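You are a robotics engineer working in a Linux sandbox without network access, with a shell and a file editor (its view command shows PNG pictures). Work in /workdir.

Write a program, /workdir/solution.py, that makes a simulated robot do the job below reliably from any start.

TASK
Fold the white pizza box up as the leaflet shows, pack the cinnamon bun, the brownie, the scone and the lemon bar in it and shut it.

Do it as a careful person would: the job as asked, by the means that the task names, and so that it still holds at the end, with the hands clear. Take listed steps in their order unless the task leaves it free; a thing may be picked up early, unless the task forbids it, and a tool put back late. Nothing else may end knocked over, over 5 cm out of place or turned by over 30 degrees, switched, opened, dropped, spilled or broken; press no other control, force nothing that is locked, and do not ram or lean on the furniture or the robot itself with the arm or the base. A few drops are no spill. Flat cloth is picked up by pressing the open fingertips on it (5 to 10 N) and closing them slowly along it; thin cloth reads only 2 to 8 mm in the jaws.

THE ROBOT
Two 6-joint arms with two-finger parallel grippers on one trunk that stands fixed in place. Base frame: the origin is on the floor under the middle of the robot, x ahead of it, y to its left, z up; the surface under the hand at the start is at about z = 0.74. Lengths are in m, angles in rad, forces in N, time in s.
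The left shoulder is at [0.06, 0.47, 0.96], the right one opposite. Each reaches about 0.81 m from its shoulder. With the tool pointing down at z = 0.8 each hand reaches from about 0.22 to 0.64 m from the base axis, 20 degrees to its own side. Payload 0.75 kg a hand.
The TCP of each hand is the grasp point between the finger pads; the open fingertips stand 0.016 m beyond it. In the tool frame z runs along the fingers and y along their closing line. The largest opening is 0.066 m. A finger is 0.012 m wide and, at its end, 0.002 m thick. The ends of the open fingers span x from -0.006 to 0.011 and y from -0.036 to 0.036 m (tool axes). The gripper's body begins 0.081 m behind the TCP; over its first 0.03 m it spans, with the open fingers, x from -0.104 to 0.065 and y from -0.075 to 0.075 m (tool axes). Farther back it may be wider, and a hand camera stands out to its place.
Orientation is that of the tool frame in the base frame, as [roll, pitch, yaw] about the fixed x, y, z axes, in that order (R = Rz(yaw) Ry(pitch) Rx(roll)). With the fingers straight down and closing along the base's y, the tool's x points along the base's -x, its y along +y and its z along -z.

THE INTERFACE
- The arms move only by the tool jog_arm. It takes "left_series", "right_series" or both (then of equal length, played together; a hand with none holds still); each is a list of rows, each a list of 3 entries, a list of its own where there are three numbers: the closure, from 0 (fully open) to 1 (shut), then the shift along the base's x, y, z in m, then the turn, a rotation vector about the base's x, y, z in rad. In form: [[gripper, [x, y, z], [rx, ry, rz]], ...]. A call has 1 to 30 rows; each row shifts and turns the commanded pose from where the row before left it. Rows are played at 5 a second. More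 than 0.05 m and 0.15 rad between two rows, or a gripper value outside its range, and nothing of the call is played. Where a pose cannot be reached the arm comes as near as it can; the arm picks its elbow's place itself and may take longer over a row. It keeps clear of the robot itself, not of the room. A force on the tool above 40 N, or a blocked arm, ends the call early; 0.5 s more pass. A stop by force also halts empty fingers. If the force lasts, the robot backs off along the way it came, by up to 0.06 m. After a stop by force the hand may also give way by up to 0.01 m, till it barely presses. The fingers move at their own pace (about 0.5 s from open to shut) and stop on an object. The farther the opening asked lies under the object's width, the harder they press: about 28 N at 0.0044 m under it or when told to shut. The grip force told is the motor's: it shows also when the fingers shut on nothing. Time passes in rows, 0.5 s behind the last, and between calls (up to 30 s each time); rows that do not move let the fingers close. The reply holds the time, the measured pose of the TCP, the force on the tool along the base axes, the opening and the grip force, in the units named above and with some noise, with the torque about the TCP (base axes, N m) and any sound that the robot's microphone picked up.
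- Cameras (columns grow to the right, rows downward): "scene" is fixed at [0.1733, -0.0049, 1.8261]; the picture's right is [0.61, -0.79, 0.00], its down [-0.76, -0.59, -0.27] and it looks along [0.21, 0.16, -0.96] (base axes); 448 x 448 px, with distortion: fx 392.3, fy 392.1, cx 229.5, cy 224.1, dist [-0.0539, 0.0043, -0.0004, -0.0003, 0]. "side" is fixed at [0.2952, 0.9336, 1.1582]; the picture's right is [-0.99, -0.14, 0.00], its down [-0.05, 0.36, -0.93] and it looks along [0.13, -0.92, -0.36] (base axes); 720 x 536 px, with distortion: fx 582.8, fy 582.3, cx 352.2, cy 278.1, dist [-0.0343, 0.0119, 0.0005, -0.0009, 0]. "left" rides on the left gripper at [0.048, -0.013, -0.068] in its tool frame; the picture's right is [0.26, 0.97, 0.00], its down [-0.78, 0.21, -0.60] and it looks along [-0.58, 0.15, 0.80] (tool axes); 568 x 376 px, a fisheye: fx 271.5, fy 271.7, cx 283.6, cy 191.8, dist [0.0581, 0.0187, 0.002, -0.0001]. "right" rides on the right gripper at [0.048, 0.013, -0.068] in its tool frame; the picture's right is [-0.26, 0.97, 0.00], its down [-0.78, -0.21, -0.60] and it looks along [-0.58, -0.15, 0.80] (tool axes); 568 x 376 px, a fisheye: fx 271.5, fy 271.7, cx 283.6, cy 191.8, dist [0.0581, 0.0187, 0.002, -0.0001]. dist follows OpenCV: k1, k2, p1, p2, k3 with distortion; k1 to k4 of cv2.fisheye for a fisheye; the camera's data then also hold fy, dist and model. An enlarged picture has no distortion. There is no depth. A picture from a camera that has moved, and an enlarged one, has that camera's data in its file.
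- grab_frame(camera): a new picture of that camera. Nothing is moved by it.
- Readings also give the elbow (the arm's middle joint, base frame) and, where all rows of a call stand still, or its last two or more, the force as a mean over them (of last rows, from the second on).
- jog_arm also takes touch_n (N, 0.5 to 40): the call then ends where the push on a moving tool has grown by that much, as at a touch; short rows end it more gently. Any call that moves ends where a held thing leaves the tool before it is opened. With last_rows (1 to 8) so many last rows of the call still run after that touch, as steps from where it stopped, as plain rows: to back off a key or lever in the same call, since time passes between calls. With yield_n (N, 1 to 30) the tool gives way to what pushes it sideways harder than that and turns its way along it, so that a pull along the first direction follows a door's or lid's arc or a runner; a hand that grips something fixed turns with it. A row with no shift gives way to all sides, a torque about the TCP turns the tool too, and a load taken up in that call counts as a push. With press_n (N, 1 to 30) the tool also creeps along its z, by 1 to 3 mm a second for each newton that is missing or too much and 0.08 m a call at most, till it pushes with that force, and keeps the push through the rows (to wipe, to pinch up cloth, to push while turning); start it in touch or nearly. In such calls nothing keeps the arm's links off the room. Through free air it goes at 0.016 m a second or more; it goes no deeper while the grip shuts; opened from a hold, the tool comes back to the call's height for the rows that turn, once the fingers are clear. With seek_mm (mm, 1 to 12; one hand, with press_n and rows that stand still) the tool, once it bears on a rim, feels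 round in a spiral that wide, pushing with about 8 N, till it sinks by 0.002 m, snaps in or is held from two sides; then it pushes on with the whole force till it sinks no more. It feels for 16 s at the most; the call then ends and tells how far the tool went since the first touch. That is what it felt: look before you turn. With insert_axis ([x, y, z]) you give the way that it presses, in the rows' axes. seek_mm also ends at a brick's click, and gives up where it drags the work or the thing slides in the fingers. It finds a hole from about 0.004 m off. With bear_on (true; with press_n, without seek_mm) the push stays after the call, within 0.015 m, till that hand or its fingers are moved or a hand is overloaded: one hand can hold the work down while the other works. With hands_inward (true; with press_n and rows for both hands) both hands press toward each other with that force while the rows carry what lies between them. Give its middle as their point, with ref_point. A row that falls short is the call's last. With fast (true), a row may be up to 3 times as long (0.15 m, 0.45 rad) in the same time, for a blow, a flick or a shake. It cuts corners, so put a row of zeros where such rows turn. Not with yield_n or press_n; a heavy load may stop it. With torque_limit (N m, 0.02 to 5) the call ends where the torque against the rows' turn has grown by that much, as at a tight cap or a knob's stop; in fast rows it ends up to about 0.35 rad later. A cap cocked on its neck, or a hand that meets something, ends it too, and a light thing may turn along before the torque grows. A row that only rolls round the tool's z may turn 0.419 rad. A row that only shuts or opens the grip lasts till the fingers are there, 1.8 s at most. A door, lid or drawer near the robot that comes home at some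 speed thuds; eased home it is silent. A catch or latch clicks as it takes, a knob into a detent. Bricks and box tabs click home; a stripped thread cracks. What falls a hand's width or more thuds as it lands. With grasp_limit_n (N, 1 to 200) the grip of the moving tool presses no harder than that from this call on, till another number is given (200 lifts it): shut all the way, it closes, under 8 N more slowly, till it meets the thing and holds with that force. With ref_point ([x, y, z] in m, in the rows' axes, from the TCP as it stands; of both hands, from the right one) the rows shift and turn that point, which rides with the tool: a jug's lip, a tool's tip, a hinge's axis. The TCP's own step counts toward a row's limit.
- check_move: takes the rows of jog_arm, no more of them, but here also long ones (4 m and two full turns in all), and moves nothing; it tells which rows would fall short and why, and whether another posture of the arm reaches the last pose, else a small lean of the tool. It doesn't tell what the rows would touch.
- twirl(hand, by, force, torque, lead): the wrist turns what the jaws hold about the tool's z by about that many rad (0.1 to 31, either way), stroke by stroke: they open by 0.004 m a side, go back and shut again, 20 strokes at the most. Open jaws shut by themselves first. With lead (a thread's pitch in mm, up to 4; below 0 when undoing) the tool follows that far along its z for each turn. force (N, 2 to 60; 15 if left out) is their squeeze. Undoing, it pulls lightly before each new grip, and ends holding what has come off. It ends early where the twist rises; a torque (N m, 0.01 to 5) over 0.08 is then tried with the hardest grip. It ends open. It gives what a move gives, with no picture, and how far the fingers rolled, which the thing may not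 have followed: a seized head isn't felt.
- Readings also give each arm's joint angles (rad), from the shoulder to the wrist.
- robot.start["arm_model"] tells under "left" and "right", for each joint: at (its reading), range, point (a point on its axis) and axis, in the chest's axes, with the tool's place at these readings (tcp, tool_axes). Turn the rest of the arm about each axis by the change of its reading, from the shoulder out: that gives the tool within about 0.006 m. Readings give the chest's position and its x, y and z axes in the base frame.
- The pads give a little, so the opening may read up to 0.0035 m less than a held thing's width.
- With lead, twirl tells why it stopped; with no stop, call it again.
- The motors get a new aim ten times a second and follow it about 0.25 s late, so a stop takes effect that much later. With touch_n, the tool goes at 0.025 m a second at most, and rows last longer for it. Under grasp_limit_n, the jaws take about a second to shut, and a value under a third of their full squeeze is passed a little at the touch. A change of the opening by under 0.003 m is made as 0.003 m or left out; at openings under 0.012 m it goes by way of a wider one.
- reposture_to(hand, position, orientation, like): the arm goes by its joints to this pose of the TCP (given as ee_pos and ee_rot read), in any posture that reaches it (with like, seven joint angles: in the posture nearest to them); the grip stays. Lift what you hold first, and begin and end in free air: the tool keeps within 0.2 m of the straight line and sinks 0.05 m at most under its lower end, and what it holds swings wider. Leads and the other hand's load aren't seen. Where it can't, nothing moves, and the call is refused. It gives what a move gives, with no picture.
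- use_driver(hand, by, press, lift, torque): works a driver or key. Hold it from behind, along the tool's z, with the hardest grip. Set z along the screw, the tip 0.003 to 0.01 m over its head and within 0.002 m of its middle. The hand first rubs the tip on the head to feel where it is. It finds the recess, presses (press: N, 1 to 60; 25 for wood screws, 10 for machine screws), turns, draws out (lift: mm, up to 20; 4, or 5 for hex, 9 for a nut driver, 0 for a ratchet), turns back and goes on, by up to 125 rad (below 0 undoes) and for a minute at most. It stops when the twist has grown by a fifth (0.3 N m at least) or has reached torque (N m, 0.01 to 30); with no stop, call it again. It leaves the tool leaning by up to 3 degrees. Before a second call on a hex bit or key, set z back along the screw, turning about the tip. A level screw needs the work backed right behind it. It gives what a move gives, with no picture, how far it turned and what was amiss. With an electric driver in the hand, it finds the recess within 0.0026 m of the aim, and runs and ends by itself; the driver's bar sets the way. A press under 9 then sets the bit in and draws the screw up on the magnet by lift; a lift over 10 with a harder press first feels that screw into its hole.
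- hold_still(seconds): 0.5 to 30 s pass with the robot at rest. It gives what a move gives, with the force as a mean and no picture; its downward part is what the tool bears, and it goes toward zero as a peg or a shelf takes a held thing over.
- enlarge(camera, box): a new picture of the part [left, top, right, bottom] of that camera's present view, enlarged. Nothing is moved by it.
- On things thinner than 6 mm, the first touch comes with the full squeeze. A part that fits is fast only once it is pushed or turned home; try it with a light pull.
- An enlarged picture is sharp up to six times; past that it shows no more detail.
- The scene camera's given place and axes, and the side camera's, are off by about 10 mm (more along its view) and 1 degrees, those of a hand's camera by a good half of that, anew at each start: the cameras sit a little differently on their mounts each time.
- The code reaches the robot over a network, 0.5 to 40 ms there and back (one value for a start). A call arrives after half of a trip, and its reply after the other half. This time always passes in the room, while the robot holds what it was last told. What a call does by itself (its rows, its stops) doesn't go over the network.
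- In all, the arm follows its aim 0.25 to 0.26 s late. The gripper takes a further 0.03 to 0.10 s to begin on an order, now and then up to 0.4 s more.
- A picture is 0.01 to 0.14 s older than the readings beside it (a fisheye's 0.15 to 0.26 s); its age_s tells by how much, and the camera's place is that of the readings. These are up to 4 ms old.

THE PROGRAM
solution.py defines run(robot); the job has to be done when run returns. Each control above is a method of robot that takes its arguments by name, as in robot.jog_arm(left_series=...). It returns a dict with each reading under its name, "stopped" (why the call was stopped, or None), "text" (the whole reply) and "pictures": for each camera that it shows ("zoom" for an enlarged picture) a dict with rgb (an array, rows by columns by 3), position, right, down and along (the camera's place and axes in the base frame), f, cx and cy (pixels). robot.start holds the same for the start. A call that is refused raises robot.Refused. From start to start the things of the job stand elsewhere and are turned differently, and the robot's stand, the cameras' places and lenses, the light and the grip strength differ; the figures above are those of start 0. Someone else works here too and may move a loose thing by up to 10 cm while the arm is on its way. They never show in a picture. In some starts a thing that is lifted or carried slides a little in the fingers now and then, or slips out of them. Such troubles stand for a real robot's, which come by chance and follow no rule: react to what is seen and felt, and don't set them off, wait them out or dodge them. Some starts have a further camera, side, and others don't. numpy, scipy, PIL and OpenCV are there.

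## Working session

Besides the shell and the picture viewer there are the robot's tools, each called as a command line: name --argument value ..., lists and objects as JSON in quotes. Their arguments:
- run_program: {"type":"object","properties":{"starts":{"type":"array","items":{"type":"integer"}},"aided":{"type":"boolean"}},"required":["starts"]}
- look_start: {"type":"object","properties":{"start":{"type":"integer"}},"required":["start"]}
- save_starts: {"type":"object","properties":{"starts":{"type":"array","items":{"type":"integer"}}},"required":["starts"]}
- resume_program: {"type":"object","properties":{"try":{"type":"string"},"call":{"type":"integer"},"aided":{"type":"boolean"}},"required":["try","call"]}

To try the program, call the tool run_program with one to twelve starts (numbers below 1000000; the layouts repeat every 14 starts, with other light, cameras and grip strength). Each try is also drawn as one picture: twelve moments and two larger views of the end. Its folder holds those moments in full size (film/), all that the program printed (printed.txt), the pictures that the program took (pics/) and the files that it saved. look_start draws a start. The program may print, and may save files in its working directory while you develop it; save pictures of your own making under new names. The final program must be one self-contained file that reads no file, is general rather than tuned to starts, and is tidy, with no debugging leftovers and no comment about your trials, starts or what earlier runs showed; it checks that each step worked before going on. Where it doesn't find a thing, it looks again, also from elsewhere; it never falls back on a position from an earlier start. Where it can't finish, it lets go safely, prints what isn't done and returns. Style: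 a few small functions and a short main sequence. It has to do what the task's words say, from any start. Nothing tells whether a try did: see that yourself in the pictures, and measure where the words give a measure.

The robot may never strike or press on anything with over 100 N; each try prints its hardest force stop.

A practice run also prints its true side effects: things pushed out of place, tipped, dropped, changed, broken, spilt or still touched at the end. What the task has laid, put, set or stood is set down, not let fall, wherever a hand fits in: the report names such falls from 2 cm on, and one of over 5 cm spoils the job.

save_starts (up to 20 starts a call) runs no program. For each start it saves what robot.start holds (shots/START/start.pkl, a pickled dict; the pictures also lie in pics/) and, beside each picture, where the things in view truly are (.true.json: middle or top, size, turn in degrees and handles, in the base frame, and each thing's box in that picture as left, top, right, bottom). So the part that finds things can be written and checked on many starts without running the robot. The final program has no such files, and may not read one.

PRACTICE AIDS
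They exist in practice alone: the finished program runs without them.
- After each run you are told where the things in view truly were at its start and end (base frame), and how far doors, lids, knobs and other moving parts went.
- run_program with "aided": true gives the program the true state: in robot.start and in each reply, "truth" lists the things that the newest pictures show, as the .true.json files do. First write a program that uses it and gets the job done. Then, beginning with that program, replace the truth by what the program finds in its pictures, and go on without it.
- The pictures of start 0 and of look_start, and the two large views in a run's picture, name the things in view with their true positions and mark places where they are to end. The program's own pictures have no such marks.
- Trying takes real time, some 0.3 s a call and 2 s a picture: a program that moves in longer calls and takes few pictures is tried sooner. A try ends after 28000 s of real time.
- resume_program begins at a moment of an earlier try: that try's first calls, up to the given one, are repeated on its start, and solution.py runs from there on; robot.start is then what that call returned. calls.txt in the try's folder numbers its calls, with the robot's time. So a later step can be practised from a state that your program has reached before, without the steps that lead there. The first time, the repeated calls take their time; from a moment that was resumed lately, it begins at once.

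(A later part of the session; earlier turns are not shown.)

run_program --starts '[1]' --aided true

```text
start 1: the program ran to its end; ended at 3 s after 11 calls; force stops 0; side effects: none; picture: runs/002_start1/film.png
truly, at the start (base frame, m): white pizza box middle [0.39, 0.006, 0.741], turned 180.0 degrees; cinnamon bun middle [0.442, 0.301, 0.762], turned 17.0 degrees; white pizza box inside top [0.39, 0.004, 0.743], turned 180.0 degrees; brownie middle [0.356, 0.277, 0.761], turned 23.0 degrees; scone middle [0.328, 0.365, 0.763], turned 37.0 degrees; lemon bar middle [0.414, 0.39, 0.76], turned 102.0 degrees; white pizza box right side middle [0.287, 0.006, 0.741], turned to -0.0 degrees (shut 90.0, open 0.0); white pizza box right back ear middle [0.287, -0.101, 0.741], turned to 0.0 degrees (shut 90.0, open 0.0); white pizza box right front ear middle [0.288, 0.114, 0.741], turned to -0.0 degrees (shut 90.0, open 0.0); white pizza box back wall middle [0.389, -0.101, 0.741], turned to -0.0 degrees (shut 90.0, open 0.0); white pizza box front wall middle [0.39, 0.113, 0.741], turned to -0.0 degrees (shut 90.0, open 0.0); white pizza box wall top middle [0.39, 0.142, 0.741], turned to -0.0 degrees (shut 90.0, open 0.0); white pizza box right lid wing middle [0.298, -0.206, 0.741], turned to 0.0 degrees (shut 90.0, open 0.0); white pizza box left side middle [0.492, 0.006, 0.741], turned to -0.0 degrees (shut 90.0, open 0.0); white pizza box inner wall middle [0.39, 0.171, 0.741], turned to 0.0 degrees (shut 90.0, open 0.0); white pizza box lid middle [0.389, -0.203, 0.741], turned to 0.0 degrees (shut 90.0, open 0.0)
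truly, at the end (base frame, m): white pizza box middle [0.39, 0.006, 0.741], turned 180.0 degrees; cinnamon bun middle [0.442, 0.301, 0.762], turned 17.0 degrees; white pizza box inside top [0.39, 0.004, 0.743], turned 180.0 degrees; brownie middle [0.356, 0.277, 0.761], turned 23.0 degrees; scone middle [0.328, 0.365, 0.763], turned 37.0 degrees; lemon bar middle [0.414, 0.39, 0.76], turned 102.0 degrees; white pizza box lid flap middle [0.389, -0.3, 0.741], turned to 0.0 degrees (shut 90.0, open 0.0); bun board middle [0.385, 0.333, 0.745], turned -163.0 degrees; white pizza box right lid wing middle [0.298, -0.206, 0.741], turned to 0.0 degrees (shut 90.0, open 0.0); white pizza box lid middle [0.389, -0.203, 0.741], turned to 0.0 degrees (shut 90.0, open 0.0); white pizza box left lid wing middle [0.481, -0.207, 0.741], turned to 0.0 degrees (shut 90.0, open 0.0); towel middle [0.618, 0.485, 0.756], its own corners [[0.672, 0.586, 0.745], [0.535, 0.564, 0.742], [0.542, 0.367, 0.743], [0.694, 0.416, 0.741]], 26% lying open; white pizza box right back ear middle [0.287, -0.101, 0.741], turned to 0.0 degrees (shut 90.0, open 0.0); white pizza box back wall middle [0.389, -0.101, 0.741], turned to -0.0 degrees (shut 90.0, open 0.0); white pizza box inner wall middle [0.39, 0.171, 0.741], turned to 0.0 degrees (shut 90.0, open 0.0)
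truly, parts that move: white pizza box right side turns from 90 (shut) to 0 (open) degrees: -0 at the start, -0 to -0 on the way, -0 at the end; white pizza box right back ear turns from 90 (shut) to 0 (open) degrees: 0 at the start, 0 to 0 on the way, 0 at the end; white pizza box right front ear turns from 90 (shut) to 0 (open) degrees: -0 at the start, -0 to -0 on the way, -0 at the end; white pizza box back wall turns from 90 (shut) to 0 (open) degrees: -0 at the start, -0 to -0 on the way, -0 at the end; white pizza box front wall turns from 90 (shut) to 0 (open) degrees: -0 at the start, -0 to -0 on the way, -0 at the end; white pizza box wall top turns from 90 (shut) to 0 (open) degrees: -0 at the start, -0 to -0 on the way, -0 at the end; white pizza box right lid wing turns from 90 (shut) to 0 (open) degrees: 0 at the start, 0 to 0 on the way, 0 at the end; white pizza box left side turns from 90 (shut) to 0 (open) degrees: -0 at the start, -0 to -0 on the way, -0 at the end
 17.0, 'tilt': 0, 'foot_top_z': [0.75, 0.775]}, {'name': 'white pizza box inside', 'top': [0.39, 0.004, 0.743], 'size': [0.126, 0.126], 'yaw': 180.0}, {'name': 'brownie', 'centre': [0.356, 0.277, 0.761], 'size': [0.048, 0.048, 0.023], 'yaw': 23.0, 'tilt': 0, 'foot_top_z': [0.75, 0.772]}, {'name': 'scone', 'centre': [0.328, 0.365, 0.763], 'size': [0.049, 0.049, 0.027], 'yaw': 37.0, 'tilt': 0, 'foot_top_z': [0.75, 0.777]}, {'name': 'lemon bar', 'centre': [0.414, 0.39, 0.76], 'size': [0.056, 0.038, 0.019], 'yaw': 102.0, 'tilt': 0, 'foot_top_z': [0.75, 0.769]}, {'name': 'white pizza box lid flap', 'centre': [0.389, -0.3, 0.741], 'handles': [[0.389, -0.314, 0.741]], 'moves': 'turns', 'axis': [-1.0, 0.0, 0.0], 'pivot': [0.389, -0.279, 0.741], 'now': 0.0, 'shut_open': [90.0, 0.0]}, {'name': 'bun board',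 'centre': [0.385, 0.333, 0.745], 'size': [0.17, 0.18, 0.01], 'yaw': -163.0, 'tilt': 0, 'foot_top_z': [0.74, 0.75]}, {'name': 'white pizza box right lid wing', 'centre': [0.298, -0.206, 0.741], 'handles': [[0.282, -0.218, 0.741]], 'moves': 'turns', 'axis': [0.0, 1.0, 0.0], 'pivot': [0.317, -0.203, 0.741], 'now': 0.0, 'shut_open': [90.0, 0.0]}, {'name': 'white pizza box lid', 'centre': [0.389, -0.203, 0.741], 'moves': 'turns', 'axis': [-1.0, 0.0, 0.0], 'pivot': [0.389, -0.126, 0.741], 'now': 0.0, 'shut_open': [90.0, 0.0]}, {'name': 'white pizza box left lid wing', 'centre': [0.481, -0.207, 0.741], 'handles': [[0.496, -0.218, 0.741]], 'moves': 'turns', 'axis': [0.0, -1.0, 0.0], 'pivot': [0.461, -0.203, 0.741], 'now': 0.0, 'shut_open': [90.0, 0.0]}, {'name': 'towel', 'centre': [0.618, 0.485, 0.756], 'corners': [[0.535, 0.564, 0.742], [0.542, 0.367, 0.743], [0.69, 0.379, 0.76], [0.672, 0.586, 0.745]], 'top_z': 0.79, 'own_corners': [[0.672, 0.586, 0.745], [0.535, 0.564, 0.742], [0.542, 0.367, 0.743], [0.694, 0.416, 0.741]], 'lies_open': 0.26}, {'name': 'white pizza box right back ear', 'centre': [0.287, -0.101, 0.741], 'handles': [[0.292, -0.122, 0.741]], 'moves': 'turns', 'axis': [-1.0, 0.0, 0.0], 'pivot': [0.287, -0.072, 0.741], 'now': 0.0, 'shut_open': [90.0, 0.0]}, {'name': 'white pizza box back wall', 'centre': [0.389, -0.101, 0.741], 'moves': 'turns', 'axis': [-1.0, 0.0, 0.0], 'pivot': [0.389, -0.075, 0.741], 'now': -0.0, 'shut_open': [90.0, 0.0]}, {'name': 'white pizza box inner wall', 'centre': [0.39, 0.171, 0.741], 'handles': [[0.39, 0.188, 0.741]], 'moves': 'turns', 'axis': [1.0, 0.0, 0.0], 'pivot': [0.39, 0.146, 0.741], 'now': 0.0, 'shut_open': [90.0, 0.0]}]
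```

```bash
cd /workdir; ls -R runs/002_start1 | head -70; cut -c1-1500 runs/002_start1/printed.txt | head -60; cat runs/002_start1/calls.txt
```

```text
runs/002_start1:
blank.pkl
blank.png
blank1.pkl
blank1.png
blank2.pkl
blank2.png
calls.txt
film
film.png
leaf.pkl
leaf.png
leaf1.pkl
leaf1.png
leaf2.pkl
leaf2.png
leaf3.pkl
leaf3.png
leaf4.pkl
leaf4.png
pics
printed.txt
side.pkl
side.png
side1.pkl
side1.png
solution.py

runs/002_start1/film:
00_0s.png
01_0s.png
02_0s.png
03_0s.png
04_0s.png
05_0s.png
06_3s.png
07_3s.png
08_3s.png
09_3s.png
10_3s.png
11_3s.png

runs/002_start1/pics:
000_left.json
000_left.png
000_right.json
000_right.png
000_scene.json
000_scene.png
000_side.json
000_side.png
002_zoom.json
002_zoom.png
003_zoom.json
003_zoom.png
004_zoom.json
004_zoom.png
005_zoom.json
005_zoom.png
006_zoom.json
006_zoom.png
007_zoom.json
007_zoom.png
008_zoom.json
008_zoom.png
009_zoom.json
009_zoom.png
010_side.json
010_side.png
011_zoom.json
[{'name': 'white pizza box', 'centre': [0.39, 0.006, 0.741], 'size': [0.153, 0.163, 0.003], 'yaw': 180.0, 'tilt': 0, 'foot_top_z': [0.74, 0.743]}, {'name': 'cinnamon bun', 'centre': [0.442, 0.301, 0.762], 'size': [0.054, 0.054, 0.025], 'yaw': 17.0, 'tilt': 0, 'foot_top_z': [0.75, 0.775]}, {'name': 'white pizza box inside', 'top': [0.39, 0.004, 0.743], 'size': [0.126, 0.126], 'yaw': 180.0}, {'name': 'brownie', 'centre': [0.356, 0.277, 0.761], 'size': [0.048, 0.048, 0.023], 'yaw': 23.0, 'tilt': 0, 'foot_top_z': [0.75, 0.772]}, {'name': 'scone', 'centre': [0.328, 0.365, 0.763], 'size': [0.049, 0.049, 0.027], 'yaw': 37.0, 'tilt': 0, 'foot_top_z': [0.75, 0.777]}, {'name': 'lemon bar', 'centre': [0.414, 0.39, 0.76], 'size': [0.056, 0.038, 0.019], 'yaw': 102.0, 'tilt': 0, 'foot_top_z': [0.75, 0.769]}, {'name': 'white pizza box right side',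 'centre': [0.287, 0.006, 0.741], 'moves': 'turns', 'axis': [0.0, 1.0, 0.0], 'pivot': [0.313, 0.006, 0.741], 'now': -0.0, 'shut_open': [90.0, 0.0]}, {'name': 'white pizza box right back ear', 'centre': [0.287, -0.101, 0.741], 'handles': [[0.292, -0.122, 0.741]], 'moves': 'turns', 'axis': [-1.0, 0.0, 0.0], 'pivot': [0.287, -0.072, 0.741], 'now': 0.0, 'shut_open': [90.0, 0.0]}, {'name': 'white pizza box right front ear', 'centre': [0.288, 0.114, 0.741], 'handles': [[0.292, 0.136, 0.741]], 'moves': 'turns', 'axis': [1.0, 0.0, 0.0], 'pivot': [0.287, 0.084, 0.741], 'now': -0.0, 'shut_open': [90.0, 0.0]}, {'name': 'white pizza box back wall', 'centre': [
clock: 2.5
left_ee_pos: [0.3479, 0.463, 1.0691]
left_ee_rot: [3.141, -0.019, -3.14]
left_contact_force: [-0.3, -0.4, 0.7]
left_torque: [0.04, 0.07, 0.06]
left_opening: 0.066
left_grip_force: 0.1
left_joint angles: [0.023, -0.222, 0.0, 1.784, 0.002, 1.6, 0.024]
left_elbow: [0.0521, 0.47, 1.2659]
right_ee_pos: [0.2881, -0.4008, 1.0514]
right_ee_rot: [3.141, -0.012, -3.138]
right_contact_force: [4.1, 1.7, 1.7]
right_torque: [-0.06, -0.08, -0.05]
right_opening: 0.066
right_grip_force: 0.0
right_joint angles: [0.293, -0.389, 0.0, 1.99, 0.003, 1.553, 0.288]
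right_elbow: [0.0039, -0.4869, 1.26]
right joints allow a turn about the tool's z of: [2.618, -3.316]
chest position: [0.0001, -0.0001, 0.96]
chest axes: [[1.0, 0.0, 0.0], [0.0, 1.0, 0.0], [0.0, 0.0, 1.0]]
['stopped', 'text', 'clock', 'left_ee_pos', 'left_ee_rot', 'left_contact_force', 'left_torque', 'left_opening', 'left_grip_force', 'left_joint angles', 'left_elbow', 'right_ee_pos', 'right_ee_rot', 'right_contact_force', 'right_torque', 'right_opening', 'right_grip_force', 'right_joint angles', 'right_elbow', "right joints allow a turn about the tool's z of", 'chest position', 'chest axes', 'truth', 'pictures'] []
2.43 times; it has an f, cx and cy of its own
[{'name': 'white pizza box', 'centre': [0.39, 0.006, 0.741], 'size': [0.153, 0.163, 0.003], 'yaw': 180.0, 'tilt': 0, 'foot_top_z': [0.74, 0.743]}, {'name': 'cinnamon bun', 'centre': [0.442, 0.301, 0.762], 'size': [0.054, 0.054, 0.025], 'yaw': 17.0, 'tilt': 0, 'foot_top_z': [0.75, 0.775]}, {'name': 'white pizza box inside', 'top': [0.39, 0.004, 0.743], 'size': [0.126, 0.126], 'yaw': 180.0}, {'name': 'brownie', 'centre': [0.356, 0.277, 0.761], 'size': [0.048, 0.048, 0.023], 'yaw': 23.0, 'tilt': 0, 'foot_top_z': [0.75, 0.772]}, {'name': 'scone', 'centre': [0.328, 0.365, 0.763], 'size': [0.049, 0.049, 0.027], 'yaw': 37.0, 'tilt': 0, 'foot_top_z': [0.75, 0.777]}, {'name': 'lemon bar', 'centre': [0.414, 0.39, 0.76], 'size': [0.056, 0.038, 0.019], 'yaw': 102.0, 'tilt': 0, 'foot_top_z': [0.75, 0.769]}, {'name': 'white pizza box lid flap', 'centre': [0.389, -0.3, 0.741], 'handles': [[0.389, -0.314, 0.741]], 'moves': 'turns', 'axis': [-1.0, 0.0, 0.0], 'pivot': [0.389, -0.279, 0.741], 'now': 0.0, 'shut_open': [90.0, 0.0]}, {'name': 'bun board', 'centre': [0.385, 0.333, 0.745], 'size': [0.17, 0.18, 0.01], 'yaw': -163.0, 'tilt':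 0, 'foot_top_z': [0.74, 0.75]}, {'name': 'white pizza box right lid wing', 'centre': [0.298, -0.206, 0.741], 'handles': [[0.282, -0.218, 0.741]], 'moves': 'turns', 'axis': [0.0, 1.0, 0.0], 'pivot': [0.317, -0.203, 0.741], 'now': 0.0, 'shut_open': [90.0, 0.0]}, {'name': 'white pizza box lid', 'centre': [0.389, -0.203, 0.741], 'moves': 'turns', 'axis': [-1.0, 0.0, 0
1 2.5 s jog_arm
2 2.5 s enlarge
3 2.6 s enlarge
4 2.6 s enlarge
5 2.6 s enlarge
6 2.6 s enlarge
7 2.6 s enlarge
8 2.6 s enlarge
9 2.6 s enlarge
10 2.7 s grab_frame
11 2.7 s enlarge
```

```bash
cd /workdir/runs/002_start1; python3 -c "
import cv2,numpy as np
a=[cv2.imread(f'leaf{i}.png') for i in (1,2,3,4)]
print([x.shape for x in a])
m=np.vstack([np.hstack(a[:2]),np.hstack(a[2:])]); cv2.imwrite('/workdir/tmp/m.png',cv2.resize(m,None,fx=1.6,fy=1.6,interpolation=cv2.INTER_CUBIC))
a=[cv2.imread(f'{i}.png') for i in ('blank','blank1','blank2')]
cv2.imwrite('/workdir/tmp/m2.png',cv2.resize(np.hstack(a),None,fx=1.4,fy=1.4,interpolation=cv2.INTER_CUBIC))
"
```

```text
[(448, 448, 3), (448, 448, 3), (448, 448, 3), (448, 448, 3)]
```

View /workdir/tmp/m.png

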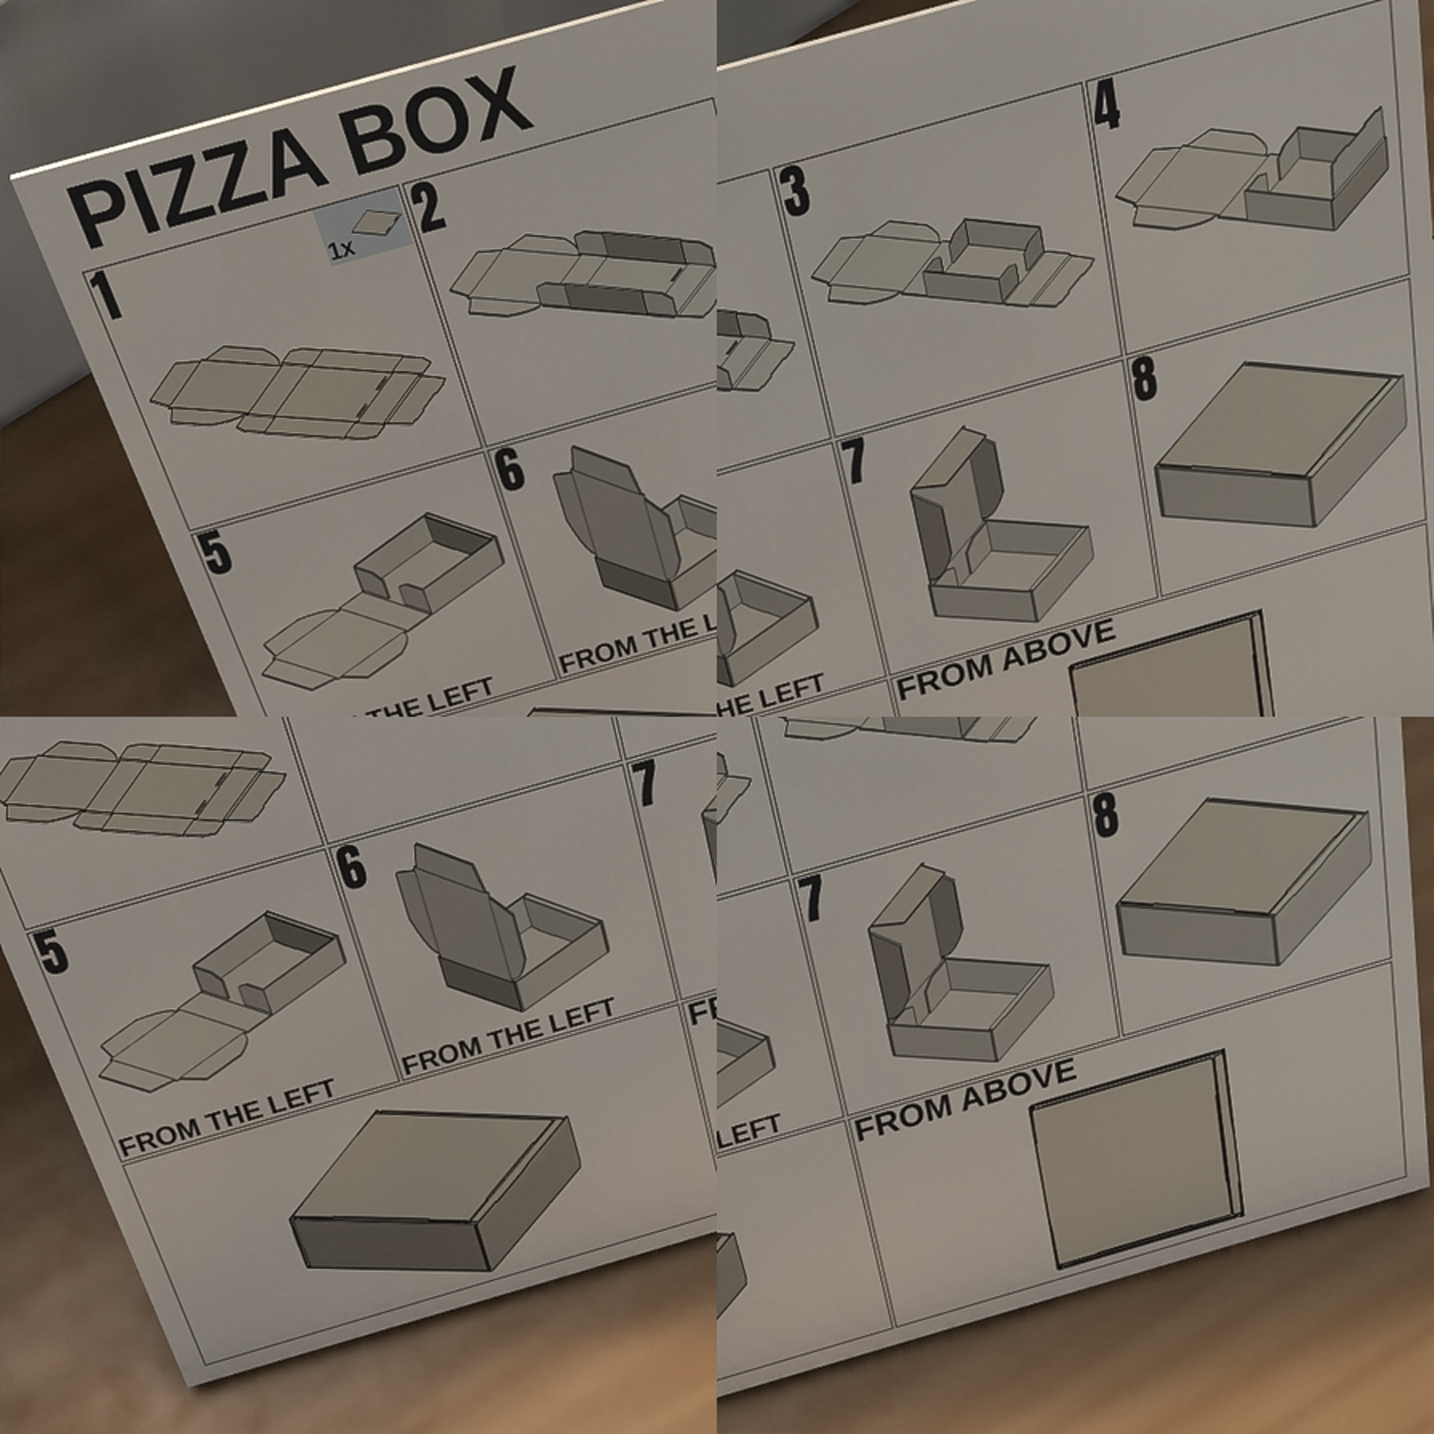

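View /workdir/tmp/m2.png

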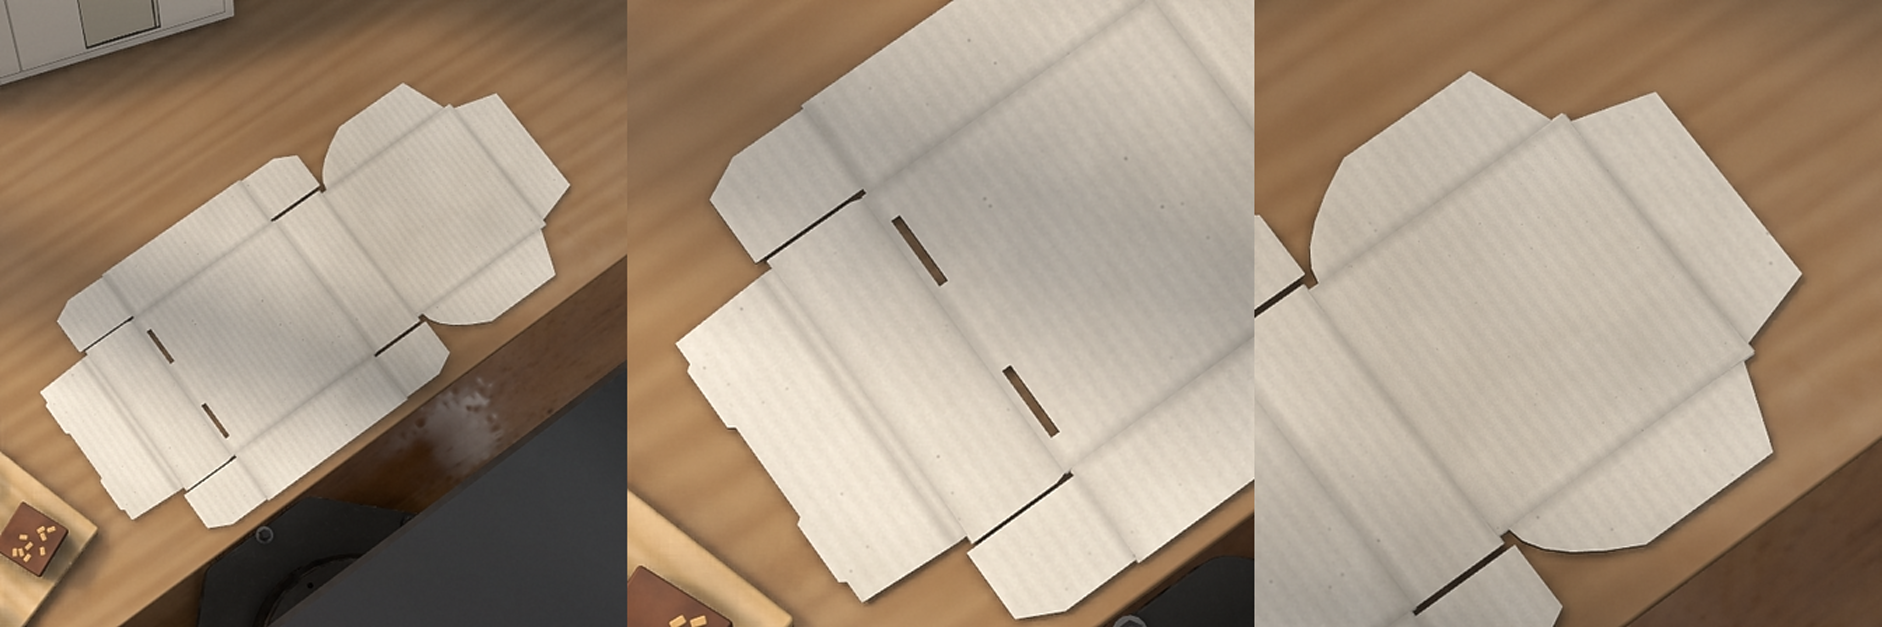

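View /workdir/runs/002_start1/film.png

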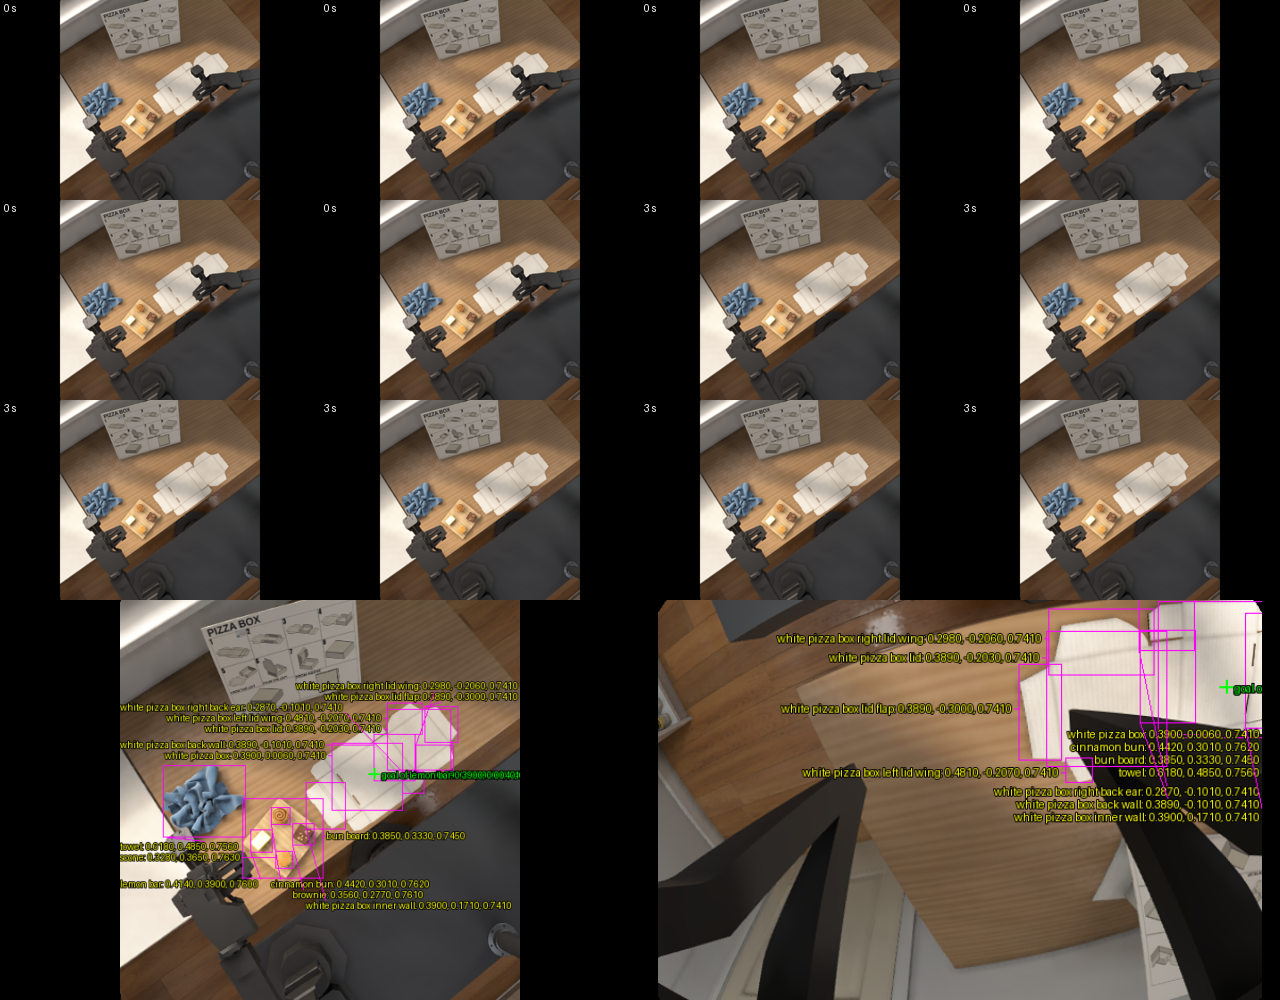

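```bash
cd /workdir; pip list 2>/dev/null | head -60; which gcc g++ cc clang; cat > solution.py <<'EOF'
import numpy as np, cv2, pickle, os, time, sys
from scipy.spatial.transform import Rotation as Rot
def proj(p,X):
    d=np.array(X)-p['position']; z=d@p['along']
    return p['cx']+p['f']*(d@p['right'])/z, p['cy']+p['f']*(d@p['down'])/z
def run(robot):
    print(os.getcwd(), sys.version, os.cpu_count(), os.path.exists('/workdir/shots'))
    def sv(n, r, cam):
        p = r['pictures'][cam]
        cv2.imwrite(n+'.png', p['rgb'][:,:,::-1])
        pickle.dump((p,{k:v for k,v in r.items() if k!='pictures'}), open(n+'.pkl','wb'))
    def show(t,r,h='right'):
        print(t, r['clock'], r[h+'_ee_pos'], r[h+'_ee_rot'], r[h+'_contact_force'], r[h+'_opening'], r['stopped'])
    side=robot.start['pictures']['side']
    def shot(n,r):
        u,v=proj(side,np.array(r['right_ee_pos'])+[0,0,0.08])
        sv(n,robot.enlarge(camera='side',box=[int(u-140),int(max(0,v-104)),int(u+140),int(max(0,v-104)+208)]),'zoom')
        u,v=proj(side,np.array(r['right_ee_pos'])+[0,0,0.02])
        sv(n+'z',robot.enlarge(camera='side',box=[int(u-60),int(v-45),int(u+60),int(v+45)]),'zoom')
    show('start',robot.start)
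    Z=[0,0,0]
    for i in range(3):
        t=time.time(); r = robot.jog_arm(right_series=[[0,Z,Z]]); show('zero %.2f'%(time.time()-t),r)
    r = robot.jog_arm(right_series=[[0,[0.01,0.02,-0.005],Z]]*10); show('m',r)
    for i in range(2):
        r = robot.jog_arm(right_series=[[0,Z,Z]]); show('zero',r)
    for d in ([0.002,0,0],[-0.002,0,0],[0,0,0.002],[0,0,-0.002],[0,0.002,0],[0,-0.002,0]):
        for i in range(8):
            r = robot.jog_arm(right_series=[[0,d,Z]]); show(str(d),r)
    t=time.time();shot('g0',r); print(time.time()-t)
    sv('h0',robot.grab_frame(camera='right'),'right')
    r = robot.jog_arm(right_series=[[0,Z,[0,0,0.1309]]]*12); show('rot',r); shot('g1',r)
    r = robot.jog_arm(right_series=[[1,Z,Z]]*4); show('cl',r); shot('g2',r)
    sv('h1',robot.grab_frame(camera='right'),'right')
    r = robot.jog_arm(right_series=[[1,Z,[0,0,-0.1309]]]*24); show('rot',r); shot('g3',r)
    for g in (0.9,0.8,0.7,0.5,0.3,0.1,0):
        r = robot.jog_arm(right_series=[[g,Z,Z]]*2); show('g %.1f'%g,r)
    shot('g4',r)
    print(robot.check_move(right_series=[[0,[0.6,0,0],Z]])['text'])
EOF
```

```text
which: no gcc in (/usr/local/sbin:/usr/local/bin:/usr/sbin:/usr/bin:/sbin:/bin)
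which: no g++ in (/usr/local/sbin:/usr/local/bin:/usr/sbin:/usr/bin:/sbin:/bin)
which: no cc in (/usr/local/sbin:/usr/local/bin:/usr/sbin:/usr/bin:/sbin:/bin)
which: no clang in (/usr/local/sbin:/usr/local/bin:/usr/sbin:/usr/bin:/sbin:/bin)
```

run_program --starts '[1]'

```text
start 1: the program ran to its end; ended at 57 s after 77 calls; force stops 0; side effects: none; picture: runs/003_start1/film.png
truly, at the start (base frame, m): white pizza box middle [0.39, 0.006, 0.741], turned 180.0 degrees; cinnamon bun middle [0.442, 0.301, 0.762], turned 17.0 degrees; white pizza box inside top [0.39, 0.004, 0.743], turned 180.0 degrees; brownie middle [0.356, 0.277, 0.761], turned 23.0 degrees; scone middle [0.328, 0.365, 0.763], turned 37.0 degrees; lemon bar middle [0.414, 0.39, 0.76], turned 102.0 degrees; white pizza box right side middle [0.287, 0.006, 0.741], turned to -0.0 degrees (shut 90.0, open 0.0); white pizza box right back ear middle [0.287, -0.101, 0.741], turned to 0.0 degrees (shut 90.0, open 0.0); white pizza box right front ear middle [0.288, 0.114, 0.741], turned to -0.0 degrees (shut 90.0, open 0.0); white pizza box back wall middle [0.389, -0.101, 0.741], turned to -0.0 degrees (shut 90.0, open 0.0); white pizza box front wall middle [0.39, 0.113, 0.741], turned to -0.0 degrees (shut 90.0, open 0.0); white pizza box wall top middle [0.39, 0.142, 0.741], turned to -0.0 degrees (shut 90.0, open 0.0); white pizza box right lid wing middle [0.298, -0.206, 0.741], turned to 0.0 degrees (shut 90.0, open 0.0); white pizza box left side middle [0.492, 0.006, 0.741], turned to -0.0 degrees (shut 90.0, open 0.0); white pizza box inner wall middle [0.39, 0.171, 0.741], turned to 0.0 degrees (shut 90.0, open 0.0); white pizza box lid middle [0.389,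 -0.203, 0.741], turned to 0.0 degrees (shut 90.0, open 0.0)
truly, at the end (base frame, m): white pizza box middle [0.39, 0.006, 0.741], turned 180.0 degrees; cinnamon bun middle [0.442, 0.301, 0.762], turned 17.0 degrees; white pizza box inside top [0.39, 0.004, 0.743], turned 180.0 degrees; brownie middle [0.356, 0.277, 0.761], turned 23.0 degrees; scone middle [0.328, 0.365, 0.763], turned 37.0 degrees; lemon bar middle [0.414, 0.39, 0.76], turned 102.0 degrees; white pizza box right side middle [0.287, 0.006, 0.741], turned to -0.0 degrees (shut 90.0, open 0.0); white pizza box right front ear middle [0.288, 0.114, 0.741], turned to -0.0 degrees (shut 90.0, open 0.0); white pizza box front wall middle [0.39, 0.113, 0.741], turned to -0.0 degrees (shut 90.0, open 0.0); white pizza box wall top middle [0.39, 0.142, 0.741], turned to -0.0 degrees (shut 90.0, open 0.0); white pizza box right back ear middle [0.287, -0.101, 0.741], turned to 0.0 degrees (shut 90.0, open 0.0); white pizza box back wall middle [0.389, -0.101, 0.741], turned to -0.0 degrees (shut 90.0, open 0.0); white pizza box inner wall middle [0.39, 0.171, 0.741], turned to 0.0 degrees (shut 90.0, open 0.0); white pizza box left side middle [0.492, 0.006, 0.741], turned to -0.0 degrees (shut 90.0, open 0.0); white pizza box left front ear middle [0.492, 0.114, 0.741], turned to -0.0 degrees (shut 90.0, open 0.0); white pizza box left back ear middle [0.491, -0.101, 0.741], turned to 0.0 degrees (shut 90.0, open 0.0)
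truly, parts that move: white pizza box right side turns from 90 (shut) to 0 (open) degrees: -0 at the start, -0 to -0 on the way, -0 at the end; white pizza box right back ear turns from 90 (shut) to 0 (open) degrees: 0 at the start, 0 to 0 on the way, 0 at the end; white pizza box right front ear turns from 90 (shut) to 0 (open) degrees: -0 at the start, -0 to -0 on the way, -0 at the end; white pizza box back wall turns from 90 (shut) to 0 (open) degrees: -0 at the start, -0 to -0 on the way, -0 at the end; white pizza box front wall turns from 90 (shut) to 0 (open) degrees: -0 at the start, -0 to -0 on the way, -0 at the end; white pizza box wall top turns from 90 (shut) to 0 (open) degrees: -0 at the start, -0 to -0 on the way, -0 at the end; white pizza box right lid wing turns from 90 (shut) to 0 (open) degrees: 0 at the start, 0 to 0 on the way, 0 at the end; white pizza box left side turns from 90 (shut) to 0 (open) degrees: -0 at the start, -0 to -0 on the way, -0 at the end
002, 0] 29.3 [0.3105, 0.0471, 0.9299] [-3.122, -0.009, -3.134] [-2.9, -6.6, -2.1] 0.066 None
[0, 0.002, 0] 30.0 [0.3105, 0.0493, 0.9308] [-3.122, -0.009, -3.133] [-2.6, -5.7, -0.5] 0.066 None
[0, 0.002, 0] 30.7 [0.3101, 0.0505, 0.9295] [-3.124, -0.009, -3.133] [-1.5, -5.5, 0.1] 0.066 None
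[0, 0.002, 0] 31.4 [0.3101, 0.0506, 0.9295] [-3.124, -0.007, -3.133] [-1.2, -4.3, 0.3] 0.066 None
[0, 0.002, 0] 32.1 [0.3089, 0.051, 0.9293] [-3.124, -0.009, -3.133] [-1.2, -5.0, -0.1] 0.066 None
[0, 0.002, 0] 32.9 [0.3092, 0.0518, 0.9293] [-3.126, -0.007, -3.133] [-0.6, -2.3, 1.0] 0.066 None
[0, 0.002, 0] 33.6 [0.3092, 0.0519, 0.9294] [-3.126, -0.007, -3.133] [-0.8, -3.6, -0.1] 0.066 None
[0, -0.002, 0] 34.3 [0.3089, 0.0517, 0.9301] [-3.126, -0.007, -3.133] [-1.5, -3.0, 0.4] 0.066 None
[0, -0.002, 0] 35.0 [0.3088, 0.051, 0.9302] [-3.122, -0.009, -3.133] [-1.3, -2.3, 0.9] 0.066 None
[0, -0.002, 0] 35.7 [0.3079, 0.0492, 0.9165] [-3.107, -0.016, -3.133] [4.2, 8.2, -0.5] 0.066 None
[0, -0.002, 0] 36.4 [0.3072, 0.0478, 0.9166] [-3.108, -0.016, -3.133] [5.9, 11.6, 0.4] 0.066 None
[0, -0.002, 0] 37.1 [0.3066, 0.0466, 0.917] [-3.107, -0.015, -3.133] [5.9, 13.1, 0.0] 0.066 None
[0, -0.002, 0] 37.9 [0.3056, 0.0445, 0.9172] [-3.107, -0.015, -3.133] [6.4, 12.6, 0.0] 0.066 None
[0, -0.002, 0] 38.6 [0.3049, 0.0427, 0.9174] [-3.109, -0.016, -3.133] [5.9, 12.7, 1.7] 0.066 None
[0, -0.002, 0] 39.3 [0.305, 0.0402, 0.9182] [-3.109, -0.016, -3.134] [5.6, 13.1, 1.0] 0.066 None
2.3429505825042725
rot 42.3 [0.3062, 0.0403, 0.9236] [3.126, -0.023, -1.569] [3.4, 8.3, 0.5] 0.066 None
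cl 44.1 [0.3055, 0.0393, 0.9259] [3.121, -0.028, -1.562] [-4.0, -7.5, -1.8] 0.0 None
rot 49.5 [0.3079, 0.0398, 0.9262] [-3.133, 0.026, 1.59] [3.1, 7.3, 1.2] 0.0 None
g 0.9 50.6 [0.3079, 0.0382, 0.9261] [-3.133, 0.033, 1.585] [-3.4, -7.2, -0.8] 0.006 None
g 0.8 51.7 [0.3078, 0.0383, 0.9303] [-3.131, 0.031, 1.583] [-4.9, -11.0, -1.5] 0.013 None
g 0.7 52.8 [0.3077, 0.0388, 0.9303] [-3.131, 0.028, 1.583] [-3.4, -6.0, -0.4] 0.02 None
g 0.5 54.0 [0.3083, 0.0386, 0.9303] [-3.135, 0.03, 1.582] [-3.5, -7.6, -1.3] 0.033 None
g 0.3 55.1 [0.3081, 0.0388, 0.9302] [-3.133, 0.028, 1.583] [-2.2, -5.3, 0.3] 0.046 None
g 0.1 56.2 [0.3079, 0.0395, 0.9277] [-3.132, 0.026, 1.583] [0.2, 1.9, -0.1] 0.059 None
g 0.0 57.1 [0.3082, 0.0389, 0.9276] [-3.135, 0.029, 1.582] [-1.7, -2.9, -0.2] 0.066 None
right hand would fall short: row 1 (row 1: the arm is stretched; short by 0.576 m and 0.0 rad; no clear posture reaches the last pose from here)
```

```bash
cd /workdir/runs/003_start1; cat printed.txt | head -50; python3 -c "
import cv2,numpy as np
a=[np.hstack([cv2.imread(f'g{i}.png'),cv2.imread(f'g{i}z.png')]) for i in (0,1,2,4)]
g=lambda x:(255*(x/255.)**0.55).astype('uint8')
cv2.imwrite('/workdir/tmp/m.png',g(np.vstack(a)))
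cv2.imwrite('/workdir/tmp/m2.png',cv2.resize(g(np.hstack([cv2.imread('h0.png'),cv2.imread('h1.png')])),None,fx=1.5,fy=1.5))
"; python3 -c "
import pkgutil; print(sorted(m.name for m in pkgutil.iter_modules() if 'site-packages' in str(m.module_finder) or 'dist-packages' in str(m.module_finder)))"
```

```text
/workdir/runs/003_start1 3.13.15 (main, Aug  5 2026, 12:25:43) [GCC 15.3.0] 2 True
start 0.0 [0.2861, -0.0067, 0.9443] [-3.122, -0.009, -3.135] [-0.7, 0.3, 0.0] 0.066 None
zero 0.61 0.8 [0.2857, -0.0065, 0.9443] [-3.123, -0.012, -3.135] [-0.5, -1.2, -0.7] 0.066 None
zero 0.78 1.5 [0.2858, -0.0065, 0.9443] [-3.123, -0.012, -3.135] [-0.6, -0.9, -0.4] 0.066 None
zero 0.55 2.2 [0.2858, -0.0065, 0.9443] [-3.124, -0.012, -3.135] [-1.4, -1.3, 0.0] 0.066 None
m 3.3 [0.3125, 0.0467, 0.9304] [-3.122, -0.012, -3.137] [-3.8, -6.9, -1.0] 0.066 None
zero 4.0 [0.3127, 0.0472, 0.9308] [-3.124, -0.012, -3.137] [-3.5, -8.0, -0.7] 0.066 None
zero 4.7 [0.3128, 0.0472, 0.9309] [-3.124, -0.01, -3.137] [-3.6, -6.9, -0.8] 0.066 None
[0.002, 0, 0] 5.4 [0.3133, 0.0482, 0.9317] [-3.124, -0.01, -3.137] [-2.4, -4.4, -0.7] 0.066 None
[0.002, 0, 0] 6.1 [0.3145, 0.0477, 0.9316] [-3.124, -0.01, -3.135] [-2.0, -3.4, 0.6] 0.066 None
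[0.002, 0, 0] 6.8 [0.3147, 0.0477, 0.9314] [-3.124, -0.01, -3.135] [-3.0, -4.4, 0.5] 0.066 None
[0.002, 0, 0] 7.6 [0.3166, 0.0467, 0.9311] [-3.124, -0.012, -3.136] [-1.5, -4.1, 1.0] 0.066 None
[0.002, 0, 0] 8.3 [0.3182, 0.0465, 0.9303] [-3.126, -0.011, -3.136] [-1.1, -2.4, 0.9] 0.066 None
[0.002, 0, 0] 9.0 [0.3186, 0.0464, 0.9306] [-3.124, -0.008, -3.136] [-2.2, -2.8, 0.3] 0.066 None
[0.002, 0, 0] 9.7 [0.3188, 0.0463, 0.9306] [-3.124, -0.009, -3.134] [-1.2, -2.6, 1.1] 0.066 None
[0.002, 0, 0] 10.4 [0.3212, 0.0448, 0.9307] [-3.124, -0.009, -3.134] [-1.9, -2.3, 0.8] 0.066 None
[-0.002, 0, 0] 11.1 [0.3211, 0.0446, 0.9307] [-3.124, -0.009, -3.134] [-1.4, -1.8, 0.7] 0.066 None
[-0.002, 0, 0] 11.8 [0.3211, 0.0446, 0.9307] [-3.124, -0.009, -3.134] [-2.4, -1.1, 1.0] 0.066 None
[-0.002, 0, 0] 12.7 [0.3204, 0.044, 0.9165] [-3.107, -0.017, -3.135] [3.9, 7.3, -1.6] 0.066 None
[-0.002, 0, 0] 13.4 [0.3183, 0.0437, 0.9167] [-3.108, -0.018, -3.135] [5.2, 10.4, -0.2] 0.066 None
[-0.002, 0, 0] 14.2 [0.317, 0.0437, 0.9165] [-3.107, -0.017, -3.135] [4.4, 7.7, -1.0] 0.066 None
[-0.002, 0, 0] 14.9 [0.3157, 0.0436, 0.9173] [-3.109, -0.016, -3.134] [5.8, 11.1, 0.0] 0.066 None
[-0.002, 0, 0] 15.6 [0.3131, 0.0441, 0.9168] [-3.106, -0.017, -3.133] [5.6, 11.6, 0.5] 0.066 None
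[-0.002, 0, 0] 16.3 [0.3114, 0.044, 0.9183] [-3.108, -0.016, -3.133] [5.6, 12.8, 0.0] 0.066 None
[0, 0, 0.002] 17.0 [0.3111, 0.0434, 0.9183] [-3.105, -0.018, -3.135] [2.5, 3.5, -2.3] 0.066 None
[0, 0, 0.002] 17.7 [0.3103, 0.0437, 0.9261] [-3.11, -0.016, -3.133] [-0.7, -5.3, -2.6] 0.066 None
[0, 0, 0.002] 18.4 [0.3102, 0.0437, 0.9302] [-3.114, -0.012, -3.133] [-2.3, -5.8, -2.9] 0.066 None
[0, 0, 0.002] 19.1 [0.3105, 0.0443, 0.9338] [-3.119, -0.01, -3.133] [-0.7, -2.3, -1.0] 0.066 None
[0, 0, 0.002] 19.9 [0.3104, 0.0438, 0.9383] [-3.122, -0.009, -3.133] [-1.6, -4.9, 0.3] 0.066 None
[0, 0, 0.002] 20.6 [0.3103, 0.0439, 0.9425] [-3.124, -0.009, -3.133] [-3.6, -8.2, -1.4] 0.066 None
[0, 0, 0.002] 21.3 [0.3101, 0.0438, 0.9443] [-3.124, -0.009, -3.134] [-3.1, -8.0, -1.3] 0.066 None
[0, 0, 0.002] 22.0 [0.3103, 0.0445, 0.9467] [-3.122, -0.009, -3.134] [-2.6, -5.6, 0.4] 0.066 None
[0, 0, -0.002] 22.7 [0.3109, 0.0454, 0.9401] [-3.121, -0.011, -3.134] [2.0, 3.5, 0.6] 0.066 None
[0, 0, -0.002] 23.4 [0.3107, 0.045, 0.9288] [-3.107, -0.016, -3.134] [4.3, 9.3, -0.2] 0.066 None
[0, 0, -0.002] 24.1 [0.3106, 0.045, 0.9289] [-3.109, -0.016, -3.133] [3.6, 7.9, -1.5] 0.066 None
[0, 0, -0.002] 24.8 [0.3105, 0.0452, 0.9257] [-3.107, -0.016, -3.133] [5.1, 9.7, 0.2] 0.066 None
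[0, 0, -0.002] 25.5 [0.3103, 0.0451, 0.9253] [-3.108, -0.016, -3.135] [1.7, 2.7, -1.0] 0.066 None
[0, 0, -0.002] 26.4 [0.3102, 0.0447, 0.9218] [-3.108, -0.016, -3.135] [4.7, 8.2, 0.3] 0.066 None
[0, 0, -0.002] 27.2 [0.3102, 0.0448, 0.9197] [-3.107, -0.016, -3.135] [5.4, 12.5, 1.2] 0.066 None
[0, 0, -0.002] 27.9 [0.3099, 0.0446, 0.9178] [-3.107, -0.016, -3.135] [5.3, 12.7, -0.1] 0.066 None
[0, 0.002, 0] 28.6 [0.3104, 0.0453, 0.9274] [-3.119, -0.01, -3.135] [-3.5, -8.8, -1.8] 0.066 None
[0, 0.002, 0] 29.3 [0.3105, 0.0471, 0.9299] [-3.122, -0.009, -3.134] [-2.9, -6.6, -2.1] 0.066 None
[0, 0.002, 0] 30.0 [0.3105, 0.0493, 0.9308] [-3.122, -0.009, -3.133] [-2.6, -5.7, -0.5] 0.066 None
[0, 0.002, 0] 30.7 [0.3101, 0.0505, 0.9295] [-3.124, -0.009, -3.133] [-1.5, -5.5, 0.1] 0.066 None
[0, 0.002, 0] 31.4 [0.3101, 0.0506, 0.9295] [-3.124, -0.007, -3.133] [-1.2, -4.3, 0.3] 0.066 None
[0, 0.002, 0] 32.1 [0.3089, 0.051, 0.9293] [-3.124, -0.009, -3.133] [-1.2, -5.0, -0.1] 0.066 None
[0, 0.002, 0] 32.9 [0.3092, 0.0518, 0.9293] [-3.126, -0.007, -3.133] [-0.6, -2.3, 1.0] 0.066 None
[0, 0.002, 0] 33.6 [0.3092, 0.0519, 0.9294] [-3.126, -0.007, -3.133] [-0.8, -3.6, -0.1] 0.066 None
[0, -0.002, 0] 34.3 [0.3089, 0.0517, 0.9301] [-3.126, -0.007, -3.133] [-1.5, -3.0, 0.4] 0.066 None
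[0, -0.002, 0] 35.0 [0.3088, 0.051, 0.9302] [-3.122, -0.009, -3.133] [-1.3, -2.3, 0.9] 0.066 None
['OpenGL', 'PIL', 'absl', 'etils', 'fsspec', 'glfw', 'importlib_resources', 'mujoco', 'numpy', 'scipy', 'typing_extensions', 'zipp']
```

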